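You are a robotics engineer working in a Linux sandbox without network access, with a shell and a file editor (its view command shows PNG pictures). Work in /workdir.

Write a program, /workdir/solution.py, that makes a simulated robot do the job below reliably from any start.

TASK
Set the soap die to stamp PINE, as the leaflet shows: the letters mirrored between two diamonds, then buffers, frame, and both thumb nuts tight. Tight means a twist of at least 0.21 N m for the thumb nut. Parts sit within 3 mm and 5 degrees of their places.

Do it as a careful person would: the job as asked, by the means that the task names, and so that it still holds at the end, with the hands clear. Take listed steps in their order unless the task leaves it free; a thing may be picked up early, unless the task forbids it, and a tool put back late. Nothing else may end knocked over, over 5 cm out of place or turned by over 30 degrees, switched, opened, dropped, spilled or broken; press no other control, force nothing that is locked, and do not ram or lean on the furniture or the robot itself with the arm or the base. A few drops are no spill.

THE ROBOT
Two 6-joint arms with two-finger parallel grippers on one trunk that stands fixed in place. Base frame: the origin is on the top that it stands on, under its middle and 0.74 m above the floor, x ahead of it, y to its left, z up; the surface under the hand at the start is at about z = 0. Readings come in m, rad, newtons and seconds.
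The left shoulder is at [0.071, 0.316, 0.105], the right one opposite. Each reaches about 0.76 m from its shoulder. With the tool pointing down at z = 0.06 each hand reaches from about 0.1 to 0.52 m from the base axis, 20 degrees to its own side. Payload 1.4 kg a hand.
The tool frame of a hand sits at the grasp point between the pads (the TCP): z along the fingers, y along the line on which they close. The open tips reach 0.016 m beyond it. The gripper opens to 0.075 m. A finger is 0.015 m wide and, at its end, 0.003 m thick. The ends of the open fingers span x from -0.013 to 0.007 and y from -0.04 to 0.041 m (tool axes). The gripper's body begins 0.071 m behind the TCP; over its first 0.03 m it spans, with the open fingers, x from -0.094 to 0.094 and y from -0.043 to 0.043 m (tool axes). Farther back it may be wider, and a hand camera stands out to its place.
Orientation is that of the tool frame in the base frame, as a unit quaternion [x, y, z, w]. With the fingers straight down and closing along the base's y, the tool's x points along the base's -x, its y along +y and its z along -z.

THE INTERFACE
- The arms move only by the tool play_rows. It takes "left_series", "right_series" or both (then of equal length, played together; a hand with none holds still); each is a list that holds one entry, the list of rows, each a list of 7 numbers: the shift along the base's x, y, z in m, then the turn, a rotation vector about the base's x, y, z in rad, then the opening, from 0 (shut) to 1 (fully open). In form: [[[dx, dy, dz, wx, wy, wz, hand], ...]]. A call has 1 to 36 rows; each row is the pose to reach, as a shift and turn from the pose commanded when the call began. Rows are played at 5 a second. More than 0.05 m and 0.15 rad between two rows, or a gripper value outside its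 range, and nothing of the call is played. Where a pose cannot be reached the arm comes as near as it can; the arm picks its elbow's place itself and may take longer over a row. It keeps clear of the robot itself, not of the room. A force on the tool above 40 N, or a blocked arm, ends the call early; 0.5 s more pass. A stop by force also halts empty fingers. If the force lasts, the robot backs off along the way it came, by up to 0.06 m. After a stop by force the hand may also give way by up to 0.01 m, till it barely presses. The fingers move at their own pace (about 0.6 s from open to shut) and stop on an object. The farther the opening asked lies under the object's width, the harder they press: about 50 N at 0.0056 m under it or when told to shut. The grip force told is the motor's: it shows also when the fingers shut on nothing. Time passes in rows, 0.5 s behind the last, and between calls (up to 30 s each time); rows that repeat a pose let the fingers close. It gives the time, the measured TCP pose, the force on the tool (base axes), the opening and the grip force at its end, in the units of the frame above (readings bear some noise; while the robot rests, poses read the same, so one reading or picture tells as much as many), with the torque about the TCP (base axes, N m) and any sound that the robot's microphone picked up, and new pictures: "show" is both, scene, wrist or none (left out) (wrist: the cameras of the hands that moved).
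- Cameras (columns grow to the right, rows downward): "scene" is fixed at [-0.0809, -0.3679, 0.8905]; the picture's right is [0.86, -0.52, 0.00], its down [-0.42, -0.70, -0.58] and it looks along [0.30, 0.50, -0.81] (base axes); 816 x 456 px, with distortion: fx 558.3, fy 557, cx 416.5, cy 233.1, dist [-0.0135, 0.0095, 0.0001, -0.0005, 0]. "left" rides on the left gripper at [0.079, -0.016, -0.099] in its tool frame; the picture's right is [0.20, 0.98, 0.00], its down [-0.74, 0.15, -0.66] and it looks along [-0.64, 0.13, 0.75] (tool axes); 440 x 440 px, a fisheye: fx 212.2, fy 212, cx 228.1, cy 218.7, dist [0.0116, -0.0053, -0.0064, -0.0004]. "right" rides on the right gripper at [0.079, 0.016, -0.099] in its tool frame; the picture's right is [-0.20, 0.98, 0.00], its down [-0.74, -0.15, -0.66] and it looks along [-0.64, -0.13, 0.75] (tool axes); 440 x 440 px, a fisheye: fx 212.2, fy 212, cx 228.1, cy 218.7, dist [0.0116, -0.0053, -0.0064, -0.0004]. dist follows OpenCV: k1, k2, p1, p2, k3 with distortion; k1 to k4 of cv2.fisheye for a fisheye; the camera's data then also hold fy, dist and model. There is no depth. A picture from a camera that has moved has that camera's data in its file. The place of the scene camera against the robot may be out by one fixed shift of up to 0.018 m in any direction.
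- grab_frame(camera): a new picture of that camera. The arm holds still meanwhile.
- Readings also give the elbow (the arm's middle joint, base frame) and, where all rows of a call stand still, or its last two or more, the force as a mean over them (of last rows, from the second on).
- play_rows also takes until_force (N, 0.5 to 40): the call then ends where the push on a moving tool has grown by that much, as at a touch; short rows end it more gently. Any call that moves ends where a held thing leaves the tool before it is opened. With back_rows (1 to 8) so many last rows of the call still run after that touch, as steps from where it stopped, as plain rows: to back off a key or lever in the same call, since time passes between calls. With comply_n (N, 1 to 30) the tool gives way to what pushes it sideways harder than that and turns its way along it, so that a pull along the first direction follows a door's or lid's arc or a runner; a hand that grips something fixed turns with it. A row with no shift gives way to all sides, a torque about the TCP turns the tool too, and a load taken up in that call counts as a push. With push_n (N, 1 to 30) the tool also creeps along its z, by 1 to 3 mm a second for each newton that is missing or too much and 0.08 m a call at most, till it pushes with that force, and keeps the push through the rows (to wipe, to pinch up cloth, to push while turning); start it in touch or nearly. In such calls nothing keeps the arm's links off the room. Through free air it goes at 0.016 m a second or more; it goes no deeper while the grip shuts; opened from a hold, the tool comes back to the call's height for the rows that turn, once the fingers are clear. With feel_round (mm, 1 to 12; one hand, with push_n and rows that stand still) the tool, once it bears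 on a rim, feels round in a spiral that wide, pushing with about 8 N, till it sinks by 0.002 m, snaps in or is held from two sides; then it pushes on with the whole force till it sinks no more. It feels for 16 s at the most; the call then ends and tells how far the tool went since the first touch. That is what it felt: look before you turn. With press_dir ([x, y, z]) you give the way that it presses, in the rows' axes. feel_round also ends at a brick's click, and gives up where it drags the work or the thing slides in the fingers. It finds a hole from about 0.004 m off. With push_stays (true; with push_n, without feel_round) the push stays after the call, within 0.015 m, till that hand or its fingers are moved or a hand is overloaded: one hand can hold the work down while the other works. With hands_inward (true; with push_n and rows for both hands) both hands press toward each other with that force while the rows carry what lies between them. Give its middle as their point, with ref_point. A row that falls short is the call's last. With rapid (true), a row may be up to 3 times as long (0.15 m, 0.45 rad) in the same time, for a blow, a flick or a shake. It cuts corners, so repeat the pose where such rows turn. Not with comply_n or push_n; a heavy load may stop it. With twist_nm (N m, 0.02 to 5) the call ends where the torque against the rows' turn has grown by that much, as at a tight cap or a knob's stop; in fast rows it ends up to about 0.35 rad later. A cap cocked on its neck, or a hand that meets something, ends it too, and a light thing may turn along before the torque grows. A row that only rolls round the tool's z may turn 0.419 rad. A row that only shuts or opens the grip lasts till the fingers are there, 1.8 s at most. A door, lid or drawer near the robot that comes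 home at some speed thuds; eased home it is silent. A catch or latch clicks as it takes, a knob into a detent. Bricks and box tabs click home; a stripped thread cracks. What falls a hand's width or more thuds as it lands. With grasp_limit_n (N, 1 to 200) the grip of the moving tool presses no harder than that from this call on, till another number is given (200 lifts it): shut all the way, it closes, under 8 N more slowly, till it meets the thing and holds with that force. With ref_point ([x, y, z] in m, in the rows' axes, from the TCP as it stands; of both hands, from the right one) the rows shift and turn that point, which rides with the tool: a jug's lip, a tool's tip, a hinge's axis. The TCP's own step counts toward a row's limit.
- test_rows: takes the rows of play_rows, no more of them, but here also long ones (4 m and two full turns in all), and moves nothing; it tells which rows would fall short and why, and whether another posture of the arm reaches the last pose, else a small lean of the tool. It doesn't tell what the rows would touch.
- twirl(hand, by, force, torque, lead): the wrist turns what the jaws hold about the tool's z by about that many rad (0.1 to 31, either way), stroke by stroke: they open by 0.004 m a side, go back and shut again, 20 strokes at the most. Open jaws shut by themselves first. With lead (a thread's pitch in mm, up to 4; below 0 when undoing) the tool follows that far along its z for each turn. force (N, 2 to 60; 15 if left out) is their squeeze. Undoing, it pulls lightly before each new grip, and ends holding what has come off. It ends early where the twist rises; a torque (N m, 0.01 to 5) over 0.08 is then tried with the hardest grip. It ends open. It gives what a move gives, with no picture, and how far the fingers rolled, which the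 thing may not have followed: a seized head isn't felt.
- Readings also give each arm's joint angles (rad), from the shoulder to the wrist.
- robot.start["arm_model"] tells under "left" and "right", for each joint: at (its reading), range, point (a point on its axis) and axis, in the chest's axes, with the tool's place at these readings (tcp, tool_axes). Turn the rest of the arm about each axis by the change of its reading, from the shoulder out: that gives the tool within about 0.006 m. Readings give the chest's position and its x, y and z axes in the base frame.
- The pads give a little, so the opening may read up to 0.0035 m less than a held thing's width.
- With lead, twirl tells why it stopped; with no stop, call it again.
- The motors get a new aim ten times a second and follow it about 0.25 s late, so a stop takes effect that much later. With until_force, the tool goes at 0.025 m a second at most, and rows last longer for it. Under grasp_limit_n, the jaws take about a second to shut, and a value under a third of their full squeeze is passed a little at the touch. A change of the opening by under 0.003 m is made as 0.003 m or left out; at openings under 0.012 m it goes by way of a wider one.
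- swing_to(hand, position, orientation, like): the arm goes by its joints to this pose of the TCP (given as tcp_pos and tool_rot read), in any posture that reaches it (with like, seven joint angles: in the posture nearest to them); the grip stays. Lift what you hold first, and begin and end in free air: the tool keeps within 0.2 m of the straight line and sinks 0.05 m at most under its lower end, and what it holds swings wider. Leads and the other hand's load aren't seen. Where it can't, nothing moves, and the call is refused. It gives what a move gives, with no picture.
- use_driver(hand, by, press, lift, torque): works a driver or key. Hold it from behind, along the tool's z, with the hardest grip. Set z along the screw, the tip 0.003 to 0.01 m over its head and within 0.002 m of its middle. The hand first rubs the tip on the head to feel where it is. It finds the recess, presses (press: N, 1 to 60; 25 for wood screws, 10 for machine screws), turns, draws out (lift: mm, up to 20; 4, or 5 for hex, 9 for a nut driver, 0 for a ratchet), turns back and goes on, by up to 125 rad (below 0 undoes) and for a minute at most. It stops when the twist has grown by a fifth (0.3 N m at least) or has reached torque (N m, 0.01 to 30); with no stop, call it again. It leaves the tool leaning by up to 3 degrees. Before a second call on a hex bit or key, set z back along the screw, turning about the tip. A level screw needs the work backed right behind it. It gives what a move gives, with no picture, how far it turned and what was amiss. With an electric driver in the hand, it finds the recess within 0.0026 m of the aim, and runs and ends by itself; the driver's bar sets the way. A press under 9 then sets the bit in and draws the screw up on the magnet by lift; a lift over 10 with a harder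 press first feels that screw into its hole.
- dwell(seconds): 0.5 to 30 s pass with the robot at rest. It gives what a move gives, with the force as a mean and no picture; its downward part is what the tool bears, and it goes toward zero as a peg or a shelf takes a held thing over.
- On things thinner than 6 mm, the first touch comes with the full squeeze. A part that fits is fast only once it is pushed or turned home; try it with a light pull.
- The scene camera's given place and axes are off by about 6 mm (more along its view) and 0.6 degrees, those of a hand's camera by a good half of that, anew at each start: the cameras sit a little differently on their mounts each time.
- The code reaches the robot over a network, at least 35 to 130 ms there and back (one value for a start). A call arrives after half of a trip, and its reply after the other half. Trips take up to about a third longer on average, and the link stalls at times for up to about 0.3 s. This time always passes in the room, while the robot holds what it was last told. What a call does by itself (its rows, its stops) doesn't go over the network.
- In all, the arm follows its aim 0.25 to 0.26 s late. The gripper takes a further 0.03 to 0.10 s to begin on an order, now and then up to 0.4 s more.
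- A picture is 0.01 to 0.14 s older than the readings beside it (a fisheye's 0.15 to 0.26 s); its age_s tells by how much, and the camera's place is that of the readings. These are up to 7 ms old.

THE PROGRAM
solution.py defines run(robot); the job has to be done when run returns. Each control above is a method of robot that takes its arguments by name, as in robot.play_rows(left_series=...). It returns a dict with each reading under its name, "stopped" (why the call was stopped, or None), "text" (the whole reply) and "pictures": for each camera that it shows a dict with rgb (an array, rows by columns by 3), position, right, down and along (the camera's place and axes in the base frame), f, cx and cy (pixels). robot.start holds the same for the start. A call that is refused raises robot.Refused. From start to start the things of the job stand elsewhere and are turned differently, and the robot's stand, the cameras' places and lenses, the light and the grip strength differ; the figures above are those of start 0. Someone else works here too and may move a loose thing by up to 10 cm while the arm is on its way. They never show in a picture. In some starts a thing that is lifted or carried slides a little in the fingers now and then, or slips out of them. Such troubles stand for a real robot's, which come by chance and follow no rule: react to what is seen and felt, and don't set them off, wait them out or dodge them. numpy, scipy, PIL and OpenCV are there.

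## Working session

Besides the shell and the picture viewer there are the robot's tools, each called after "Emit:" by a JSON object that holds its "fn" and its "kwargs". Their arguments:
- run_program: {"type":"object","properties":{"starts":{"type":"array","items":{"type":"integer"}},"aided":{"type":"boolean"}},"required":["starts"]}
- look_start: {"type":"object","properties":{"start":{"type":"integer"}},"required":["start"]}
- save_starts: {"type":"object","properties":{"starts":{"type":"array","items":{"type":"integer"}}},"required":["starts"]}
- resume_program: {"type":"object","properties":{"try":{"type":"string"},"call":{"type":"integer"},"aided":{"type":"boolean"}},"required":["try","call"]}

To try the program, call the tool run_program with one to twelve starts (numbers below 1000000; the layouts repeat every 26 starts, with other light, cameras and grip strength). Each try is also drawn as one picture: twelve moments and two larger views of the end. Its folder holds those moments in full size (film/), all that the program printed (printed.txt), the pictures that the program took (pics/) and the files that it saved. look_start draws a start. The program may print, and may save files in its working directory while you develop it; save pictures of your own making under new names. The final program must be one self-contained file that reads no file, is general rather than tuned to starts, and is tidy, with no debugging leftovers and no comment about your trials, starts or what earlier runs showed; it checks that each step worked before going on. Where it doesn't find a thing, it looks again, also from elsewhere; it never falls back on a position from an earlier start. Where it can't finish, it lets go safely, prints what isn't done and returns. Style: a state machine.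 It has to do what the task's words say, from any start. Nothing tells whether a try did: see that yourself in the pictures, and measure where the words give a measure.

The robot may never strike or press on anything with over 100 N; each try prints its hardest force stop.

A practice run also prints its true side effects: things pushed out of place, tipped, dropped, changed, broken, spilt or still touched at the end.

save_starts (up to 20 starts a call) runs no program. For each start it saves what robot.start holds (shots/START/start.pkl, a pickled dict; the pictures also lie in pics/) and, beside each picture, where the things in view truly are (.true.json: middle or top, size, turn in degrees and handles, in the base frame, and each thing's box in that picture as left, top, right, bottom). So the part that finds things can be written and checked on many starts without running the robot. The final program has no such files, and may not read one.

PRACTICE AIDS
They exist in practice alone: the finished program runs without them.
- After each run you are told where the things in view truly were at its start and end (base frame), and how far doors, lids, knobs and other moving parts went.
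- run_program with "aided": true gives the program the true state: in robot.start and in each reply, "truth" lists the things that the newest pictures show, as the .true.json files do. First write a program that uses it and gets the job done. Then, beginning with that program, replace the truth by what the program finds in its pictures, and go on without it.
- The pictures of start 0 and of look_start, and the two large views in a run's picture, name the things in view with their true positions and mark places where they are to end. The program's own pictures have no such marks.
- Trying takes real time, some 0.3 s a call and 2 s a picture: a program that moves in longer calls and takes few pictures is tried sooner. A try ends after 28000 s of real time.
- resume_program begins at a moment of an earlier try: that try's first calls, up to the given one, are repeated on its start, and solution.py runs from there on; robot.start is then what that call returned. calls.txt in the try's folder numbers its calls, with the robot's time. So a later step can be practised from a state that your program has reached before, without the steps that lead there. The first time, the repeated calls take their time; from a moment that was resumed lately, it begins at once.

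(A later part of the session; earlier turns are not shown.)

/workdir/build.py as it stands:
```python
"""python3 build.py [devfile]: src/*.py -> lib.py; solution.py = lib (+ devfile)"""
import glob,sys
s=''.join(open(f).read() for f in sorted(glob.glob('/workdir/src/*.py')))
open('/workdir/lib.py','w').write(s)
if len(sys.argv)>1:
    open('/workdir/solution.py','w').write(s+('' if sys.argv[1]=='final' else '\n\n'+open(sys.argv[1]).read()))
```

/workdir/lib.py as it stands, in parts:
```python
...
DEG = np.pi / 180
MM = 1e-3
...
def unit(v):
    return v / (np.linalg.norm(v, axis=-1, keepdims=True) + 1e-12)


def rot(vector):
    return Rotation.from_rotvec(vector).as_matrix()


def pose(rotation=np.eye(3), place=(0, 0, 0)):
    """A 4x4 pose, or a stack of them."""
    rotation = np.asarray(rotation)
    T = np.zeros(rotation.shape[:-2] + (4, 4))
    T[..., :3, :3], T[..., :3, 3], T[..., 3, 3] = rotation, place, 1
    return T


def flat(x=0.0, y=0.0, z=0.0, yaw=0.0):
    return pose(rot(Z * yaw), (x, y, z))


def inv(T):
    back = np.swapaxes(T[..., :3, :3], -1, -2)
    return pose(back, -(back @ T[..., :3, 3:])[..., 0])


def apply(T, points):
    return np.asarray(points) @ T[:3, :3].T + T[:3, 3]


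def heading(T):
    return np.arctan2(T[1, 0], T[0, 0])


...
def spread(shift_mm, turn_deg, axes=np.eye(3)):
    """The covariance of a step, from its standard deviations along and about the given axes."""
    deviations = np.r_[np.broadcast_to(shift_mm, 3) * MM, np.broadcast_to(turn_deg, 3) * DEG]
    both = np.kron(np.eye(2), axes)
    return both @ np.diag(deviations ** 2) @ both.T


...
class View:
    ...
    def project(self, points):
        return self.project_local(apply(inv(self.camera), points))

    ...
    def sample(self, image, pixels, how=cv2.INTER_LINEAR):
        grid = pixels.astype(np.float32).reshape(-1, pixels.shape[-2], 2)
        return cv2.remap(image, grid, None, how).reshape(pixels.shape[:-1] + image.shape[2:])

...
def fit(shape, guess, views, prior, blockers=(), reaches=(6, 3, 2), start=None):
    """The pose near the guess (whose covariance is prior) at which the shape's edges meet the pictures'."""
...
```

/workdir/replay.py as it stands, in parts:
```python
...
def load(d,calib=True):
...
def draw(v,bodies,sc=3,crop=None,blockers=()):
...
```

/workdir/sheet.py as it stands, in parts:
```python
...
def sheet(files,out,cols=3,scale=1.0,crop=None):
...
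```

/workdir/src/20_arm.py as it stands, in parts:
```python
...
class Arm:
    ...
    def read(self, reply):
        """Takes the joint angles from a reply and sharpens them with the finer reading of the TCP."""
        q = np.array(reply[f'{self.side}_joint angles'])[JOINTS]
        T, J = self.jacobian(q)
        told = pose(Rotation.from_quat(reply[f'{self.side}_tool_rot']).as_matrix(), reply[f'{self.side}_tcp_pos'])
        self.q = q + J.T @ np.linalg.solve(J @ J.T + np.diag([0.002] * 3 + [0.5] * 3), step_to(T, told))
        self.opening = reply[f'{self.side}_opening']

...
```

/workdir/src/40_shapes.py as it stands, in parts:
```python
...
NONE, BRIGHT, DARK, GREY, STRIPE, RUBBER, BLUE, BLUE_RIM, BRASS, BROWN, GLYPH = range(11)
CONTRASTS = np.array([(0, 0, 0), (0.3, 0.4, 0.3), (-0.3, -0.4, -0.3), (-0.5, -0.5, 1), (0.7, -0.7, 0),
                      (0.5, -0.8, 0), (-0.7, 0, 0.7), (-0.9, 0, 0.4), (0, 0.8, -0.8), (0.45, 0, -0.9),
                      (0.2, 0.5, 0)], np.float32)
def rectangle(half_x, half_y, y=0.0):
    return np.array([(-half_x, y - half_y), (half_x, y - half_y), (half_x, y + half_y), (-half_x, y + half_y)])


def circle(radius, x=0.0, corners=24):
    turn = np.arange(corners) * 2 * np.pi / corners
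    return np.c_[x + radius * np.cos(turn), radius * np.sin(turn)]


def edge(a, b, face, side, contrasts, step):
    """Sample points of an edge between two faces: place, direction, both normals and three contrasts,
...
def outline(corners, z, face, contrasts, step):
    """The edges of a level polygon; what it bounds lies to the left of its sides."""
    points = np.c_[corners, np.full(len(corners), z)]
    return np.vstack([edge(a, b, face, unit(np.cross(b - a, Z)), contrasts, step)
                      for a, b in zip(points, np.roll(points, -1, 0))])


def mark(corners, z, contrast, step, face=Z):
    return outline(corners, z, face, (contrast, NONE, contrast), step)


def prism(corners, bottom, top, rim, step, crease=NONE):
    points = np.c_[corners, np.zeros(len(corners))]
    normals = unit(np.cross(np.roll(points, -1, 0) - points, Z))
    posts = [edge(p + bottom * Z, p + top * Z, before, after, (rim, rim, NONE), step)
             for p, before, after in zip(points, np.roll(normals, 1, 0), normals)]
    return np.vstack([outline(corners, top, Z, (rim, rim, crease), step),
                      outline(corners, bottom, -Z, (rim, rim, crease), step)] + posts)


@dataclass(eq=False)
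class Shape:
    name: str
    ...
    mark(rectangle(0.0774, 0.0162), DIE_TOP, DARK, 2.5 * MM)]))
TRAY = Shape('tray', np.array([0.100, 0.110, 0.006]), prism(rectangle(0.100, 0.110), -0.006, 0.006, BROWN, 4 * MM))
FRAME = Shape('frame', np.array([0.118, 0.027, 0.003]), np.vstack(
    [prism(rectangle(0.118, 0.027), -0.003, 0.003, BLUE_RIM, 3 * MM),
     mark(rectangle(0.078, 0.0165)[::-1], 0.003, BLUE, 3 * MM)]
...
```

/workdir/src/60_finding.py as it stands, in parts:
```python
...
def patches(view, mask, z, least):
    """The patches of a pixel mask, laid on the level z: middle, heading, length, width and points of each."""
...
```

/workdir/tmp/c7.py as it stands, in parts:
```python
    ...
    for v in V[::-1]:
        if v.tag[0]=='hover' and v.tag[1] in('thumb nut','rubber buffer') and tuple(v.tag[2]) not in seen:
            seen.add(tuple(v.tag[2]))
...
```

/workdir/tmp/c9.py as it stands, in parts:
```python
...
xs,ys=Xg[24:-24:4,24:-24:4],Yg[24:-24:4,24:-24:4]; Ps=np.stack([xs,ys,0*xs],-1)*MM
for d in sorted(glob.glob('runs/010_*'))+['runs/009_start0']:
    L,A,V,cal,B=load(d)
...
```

View /workdir/tmp/s.png

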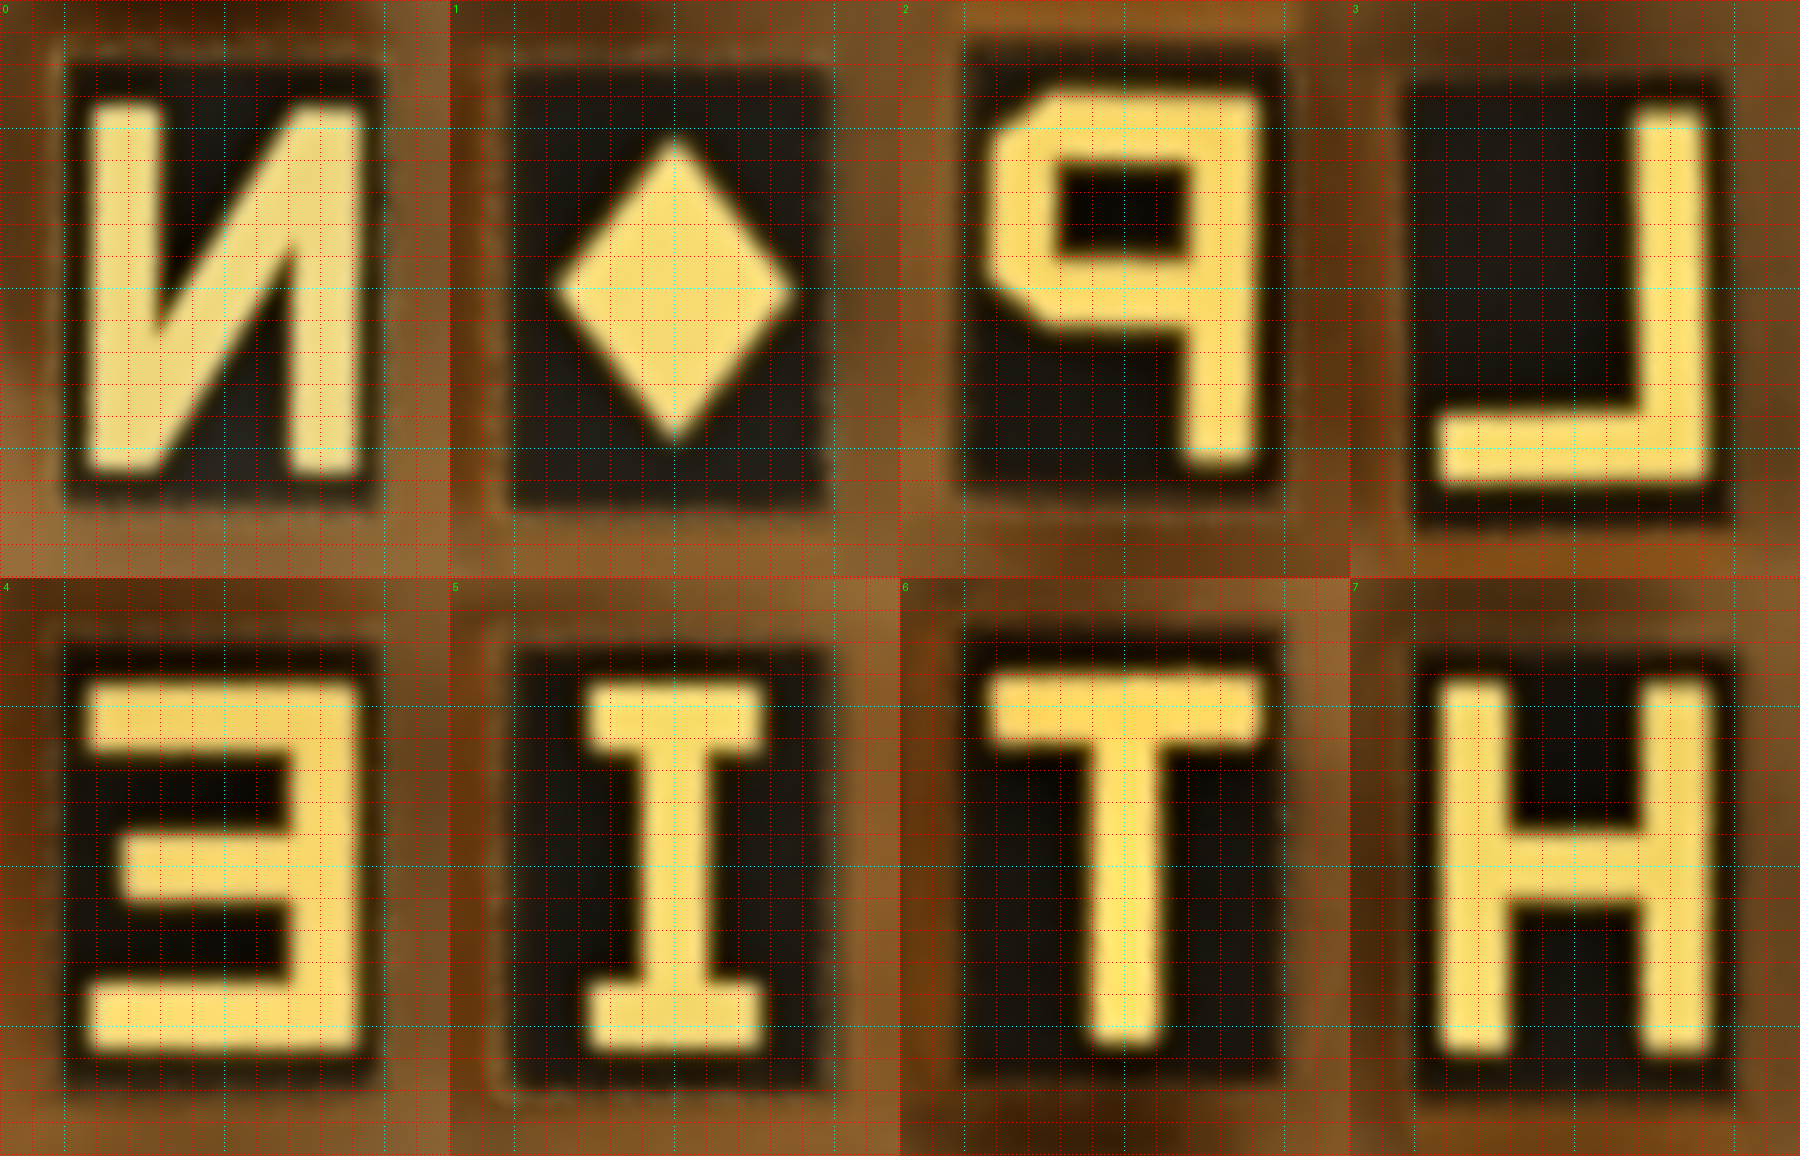

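```bash
cd /workdir; python3 - <<'E'
p='src/40_shapes.py'; s=open(p).read()
s=s.replace("(0, 0.8, -0.8), (0.45, 0, -0.9)","(-0.7, 1.4, -0.84), (0.45, 0, -0.9)")
a=s.index("def prism("); b=s.index("@dataclass(eq=False)\nclass Shape")
s=s[:a]+'''def prism(corners, bottom, top, contrasts, step):
    """The edges of an upright prism; the contrasts are those of its caps' edges."""
    points = np.c_[corners, np.zeros(len(corners))]
    normals = unit(np.cross(np.roll(points, -1, 0) - points, Z))
    posts = [edge(p + bottom * Z, p + top * Z, before, after, (contrasts[1], contrasts[1], NONE), step)
             for p, before, after in zip(points, np.roll(normals, 1, 0), normals)]
    return np.vstack([outline(corners, top, Z, contrasts, step), outline(corners, bottom, -Z, contrasts, step)] + posts)


'''+s[b:]
s=s.replace("-0.006, 0.006, BROWN, 4 * MM))","-0.006, 0.006, (BROWN, BROWN, NONE), 4 * MM))").replace("TRAY = Shape('tray', np.array([0.100, 0.110, 0.006]), prism","TRAY = Shape('tray', np.array([0.100, 0.110, 0.006]),\n             prism")
s=s.replace("-0.003, 0.003, BLUE_RIM, 3 * MM)","-0.003, 0.003, (BLUE_RIM, BLUE_RIM, NONE), 3 * MM)")
s+='''BUFFER = Shape('buffer', np.array([0.011, 0.011, 0.006]), np.vstack(
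    [prism(circle(0.011), -0.006, 0.006, (RUBBER, RUBBER, NONE), 1.5 * MM)]
    + [mark(circle(0.0046, 0, 12)[::-1], 0.006 * side, RUBBER, 1.5 * MM, side * Z) for side in (-1, 1)]), True)
NUT = Shape('thumb nut', np.array([0.015, 0.015, 0.0075]), np.vstack(
    [prism(circle(0.0148), -0.0015, 0.0075, (BRASS, BROWN, BRASS), 1.5 * MM),
     mark(circle(0.0042, 0, 12)[::-1], 0.0075, BRIGHT, 1.5 * MM)]), True)


def glyph_outlines(w=8.4, h=11.5, t=4.4):
    """The outlines of the mirrored glyphs on upright blocks, in mm."""
    v, g, m = w - t, h - t, t / 2
    return {
        'diamond': [[(0, -9.8), (7.7, 0), (0, 9.8), (-7.7, 0)]],
        'P': [[(v, -h), (w, -h), (w, h), (-4.9, h), (-w, 8.6), (-w, -0.4), (-4.9, -3.3), (v, -3.3)],
              [(-v, 1.1), (-v, g), (v, g), (v, 1.1)]],
        'I': [[(-5.5, -h), (5.5, -h), (5.5, -g), (m, -g), (m, g), (5.5, g), (5.5, h), (-5.5, h), (-5.5, g),
               (-m, g), (-m, -g), (-5.5, -g)]],
        'N': [[(-w, -h), (-v, -h), (v, 3.2), (v, -h), (w, -h), (w, h), (v, h), (-v, -3.2), (-v, h), (-w, h)]],
        'E': [[(-w, -h), (w, -h), (w, h), (-w, h), (-w, g), (v, g), (v, m), (-6.4, m), (-6.4, -m), (v, -m),
               (v, -g), (-w, -g)]],
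        'L': [[(-w, -h), (w, -h), (w, h), (v, h), (v, -g), (-w, -g)]],
        'T': [[(-m, -h), (m, -h), (m, g), (w, g), (w, h), (-w, h), (-w, g), (-m, g)]],
        'H': [[(-w, -h), (-v, -h), (-v, -m), (v, -m), (v, -h), (w, -h), (w, h), (v, h), (v, m), (-v, m),
               (-v, h), (-w, h)]]}


GLYPHS = glyph_outlines()
BLOCK_HALF = np.array([0.011, 0.015, 0.014])
BLOCKS = {name: Shape(name, BLOCK_HALF, np.vstack(
    [prism(rectangle(0.011, 0.015), -0.014, 0.0135, (NONE, BROWN, NONE), 2 * MM),
     mark(rectangle(0.0102, 0.0142), 0.0137, DARK, 2.5 * MM)]
    + [mark(np.array(corners) * MM, 0.014, GLYPH, 1.6 * MM) for corners in outlines]))
    for name, outlines in GLYPHS.items()}
'''
open(p,'w').write(s)
E
cat >> src/60_finding.py <<'E'


def glyph_templates(turns=36, reach=18):
    """Each glyph on its plate at each turn, one sample a millimetre, and where the plate lies."""
    x, y = np.meshgrid(np.arange(-reach, reach + 1), np.arange(-reach, reach + 1))
    templates, plates = [], []
    for turn in np.arange(turns) * 2 * np.pi / turns:
        R = rot(Z * turn)[:2, :2]
        plates.append((np.abs(np.dstack([x, y]) @ R) < (10, 14)).all(-1).ravel())
        for outlines in GLYPHS.values():
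            fine = np.zeros((4 * len(x),) * 2, np.float32)
            cv2.fillPoly(fine, [np.round((np.array(c) @ R.T + reach) * 4 + 1.5).astype(np.int32) for c in outlines], 1)
            drawn = cv2.GaussianBlur(cv2.resize(fine, x.shape, interpolation=cv2.INTER_AREA), (0, 0), 1.0).ravel()
            templates.append(unit((drawn - drawn[plates[-1]].mean()) * plates[-1]))
    return np.array(templates, np.float32), np.array(plates, np.float32)


GLYPH_TEMPLATES, GLYPH_PLATES = glyph_templates()


def level_grid(middle, half, z, step=MM):
    along = np.arange(-half, half + step / 2, step)
    x, y = np.meshgrid(middle[0] + along, middle[1] + along)
    return np.dstack([x, y, np.full_like(x, z)])


def read_glyph(view, middle, z):
    """The glyph that matches best near a place on the level z: how well, its block's shape and pose."""
    patch = view.sample(view.colour, view.project(level_grid(middle, 0.025, z)))[..., 1]
    windows = np.lib.stride_tricks.sliding_window_view(patch, (37, 37)).reshape(-1, 37 * 37)
    variance = (windows ** 2) @ GLYPH_PLATES.T - (windows @ GLYPH_PLATES.T) ** 2 / GLYPH_PLATES.sum(1)
    match = windows @ GLYPH_TEMPLATES.T / np.sqrt(np.repeat(variance, len(GLYPHS), 1) + 2e4)
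    row, column, turn, glyph = np.unravel_index(np.argmax(match), (15, 15, len(GLYPH_PLATES), len(GLYPHS)))
    T = flat(middle[0] + (column - 7) * MM, middle[1] + (row - 7) * MM, z - BLOCK_HALF[2],
             turn * 2 * np.pi / len(GLYPH_PLATES))
    return match.max(), list(BLOCKS.values())[glyph], T


def glyph_places(view, middle, half, z):
    """Places on the level z where the picture has yellow amid black."""
    grid = level_grid(middle, half, z, 2 * MM)
    pixels = view.project(grid)
    red, green, blue = np.moveaxis(view.sample(view.colour, pixels), -1, 0)
    clear = view.sample(view.clear, pixels, cv2.INTER_NEAREST) > 0
    black = cv2.blur((clear & (red < 85) & (green > 0.7 * red - 8)).astype(np.float32), (13, 13))
    yellow = cv2.blur((clear & (green > 95) & (green > 0.76 * red)).astype(np.float32), (9, 9))
    score = cv2.GaussianBlur(np.minimum(black, 0.3) * np.minimum(yellow, 0.5), (0, 0), 2.5)
    return grid[(score > 0.02) & (score == cv2.dilate(score, np.ones((9, 9))))]


def rubber_mask(view):
    red, green, blue = np.moveaxis(view.colour, -1, 0)
    return (red > 2.9 * green) & (red > 50)


def brass_mask(view):
    smooth = cv2.GaussianBlur(view.colour, (0, 0), 0.8)
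    red, green, blue = np.moveaxis(smooth, -1, 0)
    return (smooth @ CONTRASTS[BRASS] > 6 + 0.1 * red) & (red > 0.98 * green) & (red > 60)


def round_poses(shape):
    """The ways a round part may lie, as turns about its middle: upright, leaning, on its side."""
    ways = [(0, 0)] + [(40, k * 45) for k in range(8)] + [(90, k * 30) for k in range(6 if shape is BUFFER else 12)]
    return [rot(Z * turn * DEG) @ rot(Y * lean * DEG) for lean, turn in ways]


def fit_round(shape, place, views, blockers=(), shift_mm=(6, 6, 4)):
    """A round part near a place, whichever way it lies."""
    fits = []
    for R in round_poses(shape):
        fits.append(fit(shape, pose(R, place), views, spread(shift_mm, 15), blockers, (6, 4, 2, 2)))
        if fits[0].support > 0.8 and fits[0].T[2, 2] > np.cos(10 * DEG):
            break
    return max(fits, key=lambda found: found.support)
E
python3 build.py; cat > tmp/c10.py <<'E'
from replay import *; from sheet import sheet; import time
ims=[]
for d in sorted(glob.glob('runs/010_*'))+['runs/009_start0']:
    L,A,V,cal,B=load(d); TR={}
    for l in L:
        for t in l[2].get('truth') or []: TR[tuple(t['centre'])]=t
    t0=time.time(); ok=bad=0; S=[]; nb=0; zs=[]
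    for v in V:
        if np.linalg.norm(v.eye-B[TRAY].place)>.42: continue
        for p in glyph_places(v,B[TRAY].place,.15,.033):
            m,sh,T=read_glyph(v,p,.033)
            if m<.6: nb+=1; continue
            r=fit(sh,T,[v],spread((3,3,1.5),(1,1,8)),reaches=(3,2,2))
            loc=apply(inv(B[TRAY].T if np.cos(heading(B[TRAY].T)+1.3)>0 else B[TRAY].T@flat(yaw=np.pi)),T[:3,3]); i,j=np.round(loc[:2]/[.056,.062]).astype(int)
            want=[['N','diamond','P'],['L','E','I'],['T','H','diamond']][j+1][i+1] if max(abs(i),abs(j))<2 and np.abs(loc[:2]-[i*.056,j*.062]).max()<.012 else None
            S.append((want==sh.name,m,r.support,r.count))
            if want==sh.name and r.support>.7 and np.linalg.norm(v.eye-T[:3,3])<.17: zs.append(r.T[2,3]*1e3)
    S=np.array(S); g=S[:,0]>0; print(d[9:],'ok',g.sum(),'m',np.percentile(S[g,1],[5,25,50]),'sup',np.percentile(S[g,2],[5,25,50]),'bad',len(S[~g]),S[~g&(S[:,1]>.72)][:,1:3].round(2).tolist(),'z',np.round([np.mean(zs),np.std(zs)],2) if zs else '','t',round(time.time()-t0,1))
    for c,t in TR.items():
        sh={'thumb nut':NUT,'rubber buffer':BUFFER}.get(t['name']); vs=[v for v in V if v.tag[0]=='hover' and tuple(v.tag[2])==c]
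        if sh is None or not vs: continue
        v=vs[0]; P=[(np.linalg.norm(T[:2,3]-c[:2]),T,l,w) for T,l,w,_ in patches(v,(rubber_mask if sh is BUFFER else brass_mask)(v),.018,40)]
        _,T,l,w=min(P,key=lambda x:x[0]); r=fit_round(sh,np.r_[T[:2,3],.014],vs); r1=fit_round(sh,np.r_[T[:2,3],.014],vs[:1])
        print('    ',sh.name[:6],'true z,tilt',c[2],t['tilt'],'blob',round(l*1e3),round(w*1e3),len(P),'| sup %.2f z %.1f tilt %.0f'%(r.support,r.T[2,3]*1e3,np.arccos(r.T[2,2])/DEG),'| one: sup %.2f z %.1f tilt %.0f'%(r1.support,r1.T[2,3]*1e3,np.arccos(r1.T[2,2])/DEG))
        if t['tilt'] or r.support<.6 or len(ims)<3: ims+=[draw(v,[(sh,r.T)],4,(r.T[:3,3],30)) for v in vs]
sheet(ims,'tmp/s.png',8,1)
E
./py tmp/c10.py
```

```text
start1 ok 92 m [0.87 0.91 0.93] sup [0.6  0.69 0.75] bad 105 [[0.72, 0.22], [0.72, 0.24]] z [18.69  0.31] t 1.5
     buffer true z,tilt 0.014 0 blob 26 22 2 | sup 0.86 z 16.4 tilt 3 | one: sup 0.88 z 13.0 tilt 3
     buffer true z,tilt 0.014 0 blob 27 22 2 | sup 0.87 z 15.9 tilt 2 | one: sup 0.88 z 13.6 tilt 3
     thumb  true z,tilt 0.016 0 blob 29 27 2 | sup 0.68 z 16.1 tilt 0 | one: sup 0.72 z 15.6 tilt 1
     thumb  true z,tilt 0.016 0 blob 30 29 2 | sup 0.62 z 18.5 tilt 1 | one: sup 0.74 z 14.4 tilt 36
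start10 ok 59 m [0.88 0.91 0.94] sup [0.58 0.69 0.74] bad 75 [[0.78, 0.22], [0.77, 0.65], [0.72, 0.21]] z [18.92  0.22] t 0.9
     buffer true z,tilt 0.014 0 blob 25 22 3 | sup 0.88 z 17.7 tilt 1 | one: sup 0.91 z 14.2 tilt 1
     buffer true z,tilt 0.014 0 blob 26 21 2 | sup 0.91 z 18.7 tilt 1 | one: sup 0.92 z 13.6 tilt 3
     thumb  true z,tilt 0.016 0 blob 28 27 2 | sup 0.63 z 17.4 tilt 2 | one: sup 0.76 z 16.6 tilt 5
     thumb  true z,tilt 0.008 0 blob 28 25 2 | sup 0.64 z 7.1 tilt 1 | one: sup 0.61 z 11.8 tilt 3
start14 ok 92 m [0.85 0.92 0.94] sup [0.55 0.62 0.7 ] bad 156 [[0.74, 0.23], [0.76, 0.13], [0.76, 0.12], [0.76, 0.13], [0.75, 0.12], [0.73, 0.14]] z [18.91  0.25] t 1.7
start18 ok 103 m [0.88 0.92 0.93] sup [0.56 0.69 0.76] bad 117 [[0.78, 0.21], [0.79, 0.25]] z [18.94  0.42] t 1.5
     buffer true z,tilt 0.014 0 blob 24 21 2 | sup 0.83 z 16.6 tilt 5 | one: sup 0.88 z 13.7 tilt 4
     buffer true z,tilt 0.014 0 blob 25 21 2 | sup 0.82 z 13.4 tilt 3 | one: sup 0.82 z 15.1 tilt 8
     thumb  true z,tilt 0.016 0 blob 29 29 2 | sup 0.78 z 17.2 tilt 1 | one: sup 0.81 z 15.7 tilt 1
     thumb  true z,tilt 0.012 45 blob 27 22 2 | sup 0.65 z 12.4 tilt 45 | one: sup 0.65 z 11.9 tilt 105
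start19 ok 40 m [0.83 0.91 0.93] sup [0.59 0.66 0.72] bad 34 [[0.73, 0.21], [0.73, 0.18]] z [18.97  0.27] t 0.5
     buffer true z,tilt 0.014 0 blob 26 21 2 | sup 0.91 z 15.6 tilt 1 | one: sup 0.93 z 13.6 tilt 2
     buffer true z,tilt 0.014 0 blob 26 21 2 | sup 0.88 z 16.7 tilt 4 | one: sup 0.89 z 13.8 tilt 1
     thumb  true z,tilt 0.016 0 blob 24 14 2 | sup 0.48 z 15.0 tilt 3 | one: sup 0.59 z 16.6 tilt 5
     thumb  true z,tilt 0.01 35 blob 33 27 1 | sup 0.80 z 13.5 tilt 42 | one: sup 0.84 z 13.1 tilt 16
start23 ok 91 m [0.87 0.91 0.94] sup [0.52 0.6  0.66] bad 89 [[0.76, 0.35], [0.86, 0.31]] z [18.92  0.01] t 1.3
     buffer true z,tilt 0.01 90 blob 21 11 2 | sup 0.83 z 13.3 tilt 89 | one: sup 0.79 z 12.5 tilt 89
start4 ok 56 m [0.84 0.91 0.93] sup [0.57 0.67 0.73] bad 42 [[0.72, 0.24]] z [18.69  0.37] t 0.7
     buffer true z,tilt 0.014 0 blob 21 21 3 | sup 0.78 z 13.2 tilt 1 | one: sup 0.76 z 13.5 tilt 2
     buffer true z,tilt 0.014 0 blob 26 22 2 | sup 0.82 z 15.3 tilt 3 | one: sup 0.85 z 14.2 tilt 1
     thumb  true z,tilt 0.016 0 blob 27 22 2 | sup 0.58 z 18.6 tilt 1 | one: sup 0.65 z 16.0 tilt 3
     thumb  true z,tilt 0.012 42 blob 26 18 2 | sup 0.55 z 12.5 tilt 35 | one: sup 0.55 z 13.7 tilt 92
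start8 ok 51 m [0.83 0.91 0.93] sup [0.56 0.69 0.76] bad 77 [[0.74, 0.17]] z [19.15  0.43] t 1.0
     buffer true z,tilt 0.011 36 blob 22 21 2 | sup 0.85 z 11.0 tilt 40 | one: sup 0.87 z 13.4 tilt 41
     buffer true z,tilt 0.014 0 blob 25 20 2 | sup 0.83 z 13.2 tilt 2 | one: sup 0.82 z 14.0 tilt 1
     thumb  true z,tilt 0.016 0 blob 29 29 2 | sup 0.78 z 16.8 tilt 1 | one: sup 0.82 z 15.8 tilt 1
     thumb  true z,tilt 0.016 0 blob 28 28 2 | sup 0.55 z 15.8 tilt 4 | one: sup 0.77 z 15.2 tilt 2
start0 ok 59 m [0.89 0.91 0.93] sup [0.56 0.63 0.67] bad 54 [[0.72, 0.24]] z [19.16  0.2 ] t 0.9
     buffer true z,tilt 0.011 38 blob 22 21 2 | sup 0.81 z 11.5 tilt 40 | one: sup 0.89 z 12.3 tilt 40
     buffer true z,tilt 0.014 0 blob 26 22 2 | sup 0.85 z 13.9 tilt 4 | one: sup 0.90 z 14.1 tilt 6
     thumb  true z,tilt 0.016 0 blob 19 9 2 | sup 0.39 z 15.7 tilt 15 | one: sup 0.49 z 15.6 tilt 13
     thumb  true z,tilt 0.016 0 blob 28 28 2 | sup 0.60 z 17.6 tilt 2 | one: sup 0.76 z 16.6 tilt 1
```

View /workdir/tmp/s.png

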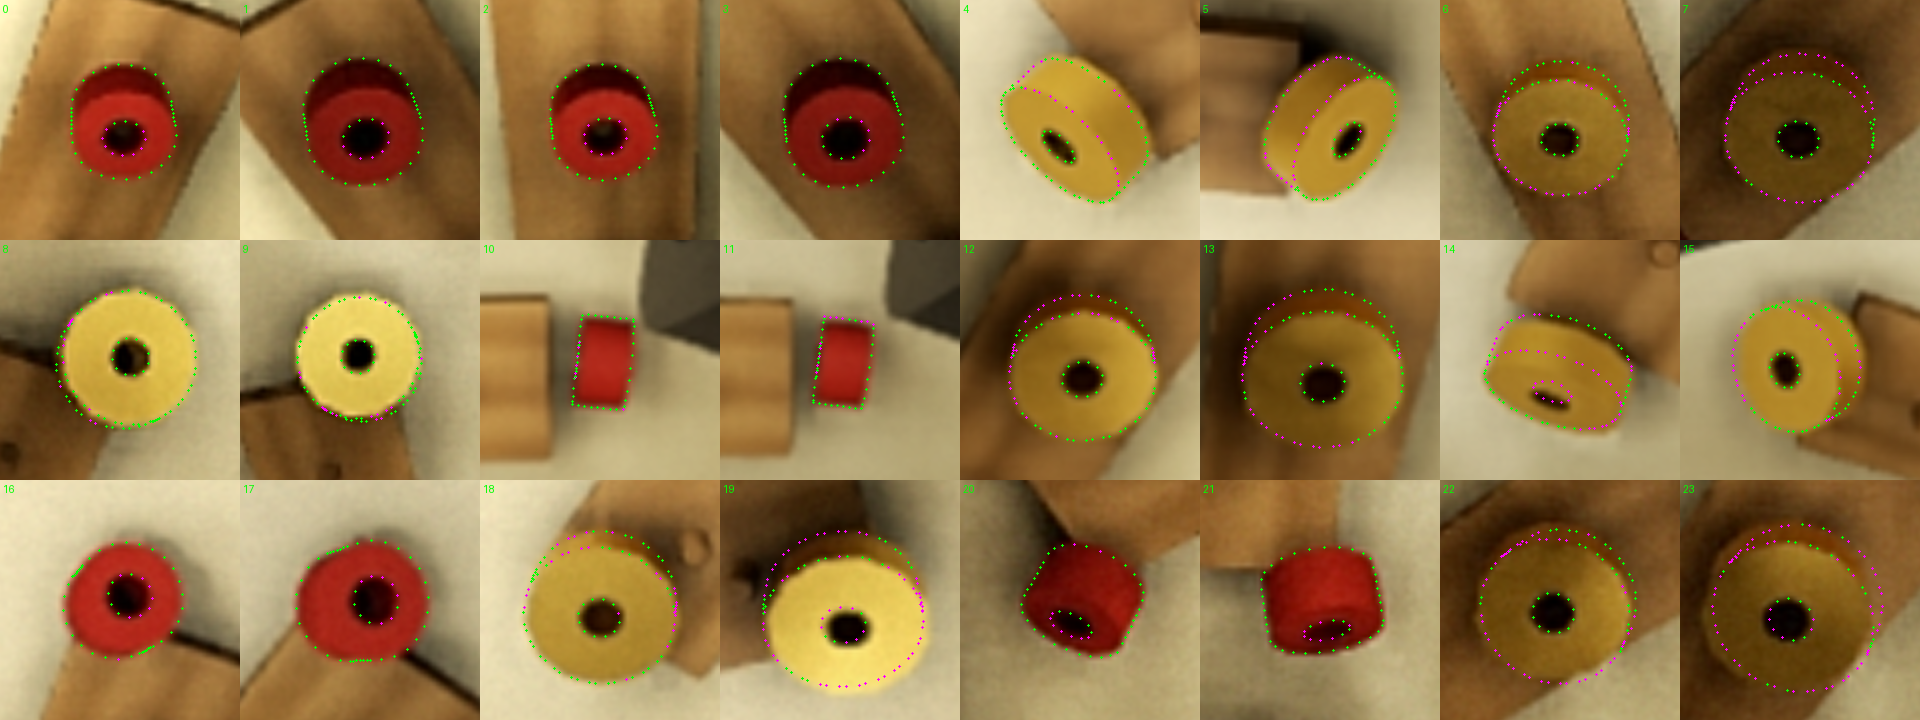

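```bash
cd /workdir && ls && wc -l src/* exp/* *.py
```

```text
__pycache__
build.py
dev0.py
edge0.py
exp
glyph0.py
kin.py
lib.py
mk.sh
pics
py
replay.py
runs
sheet.py
shots
solution.py
src
start0
tmp
vis0.py
    88 src/10_geometry.py
   136 src/20_arm.py
    91 src/30_view.py
   132 src/40_shapes.py
    76 src/45_fit.py
    93 src/50_calibration.py
   120 src/60_finding.py
   136 src/70_motion.py
    48 exp/common.py
    23 exp/e1.py
     6 build.py
    42 dev0.py
    70 edge0.py
    47 glyph0.py
    31 kin.py
   872 lib.py
    55 replay.py
    14 sheet.py
   816 solution.py
    42 vis0.py
  2938 total
```

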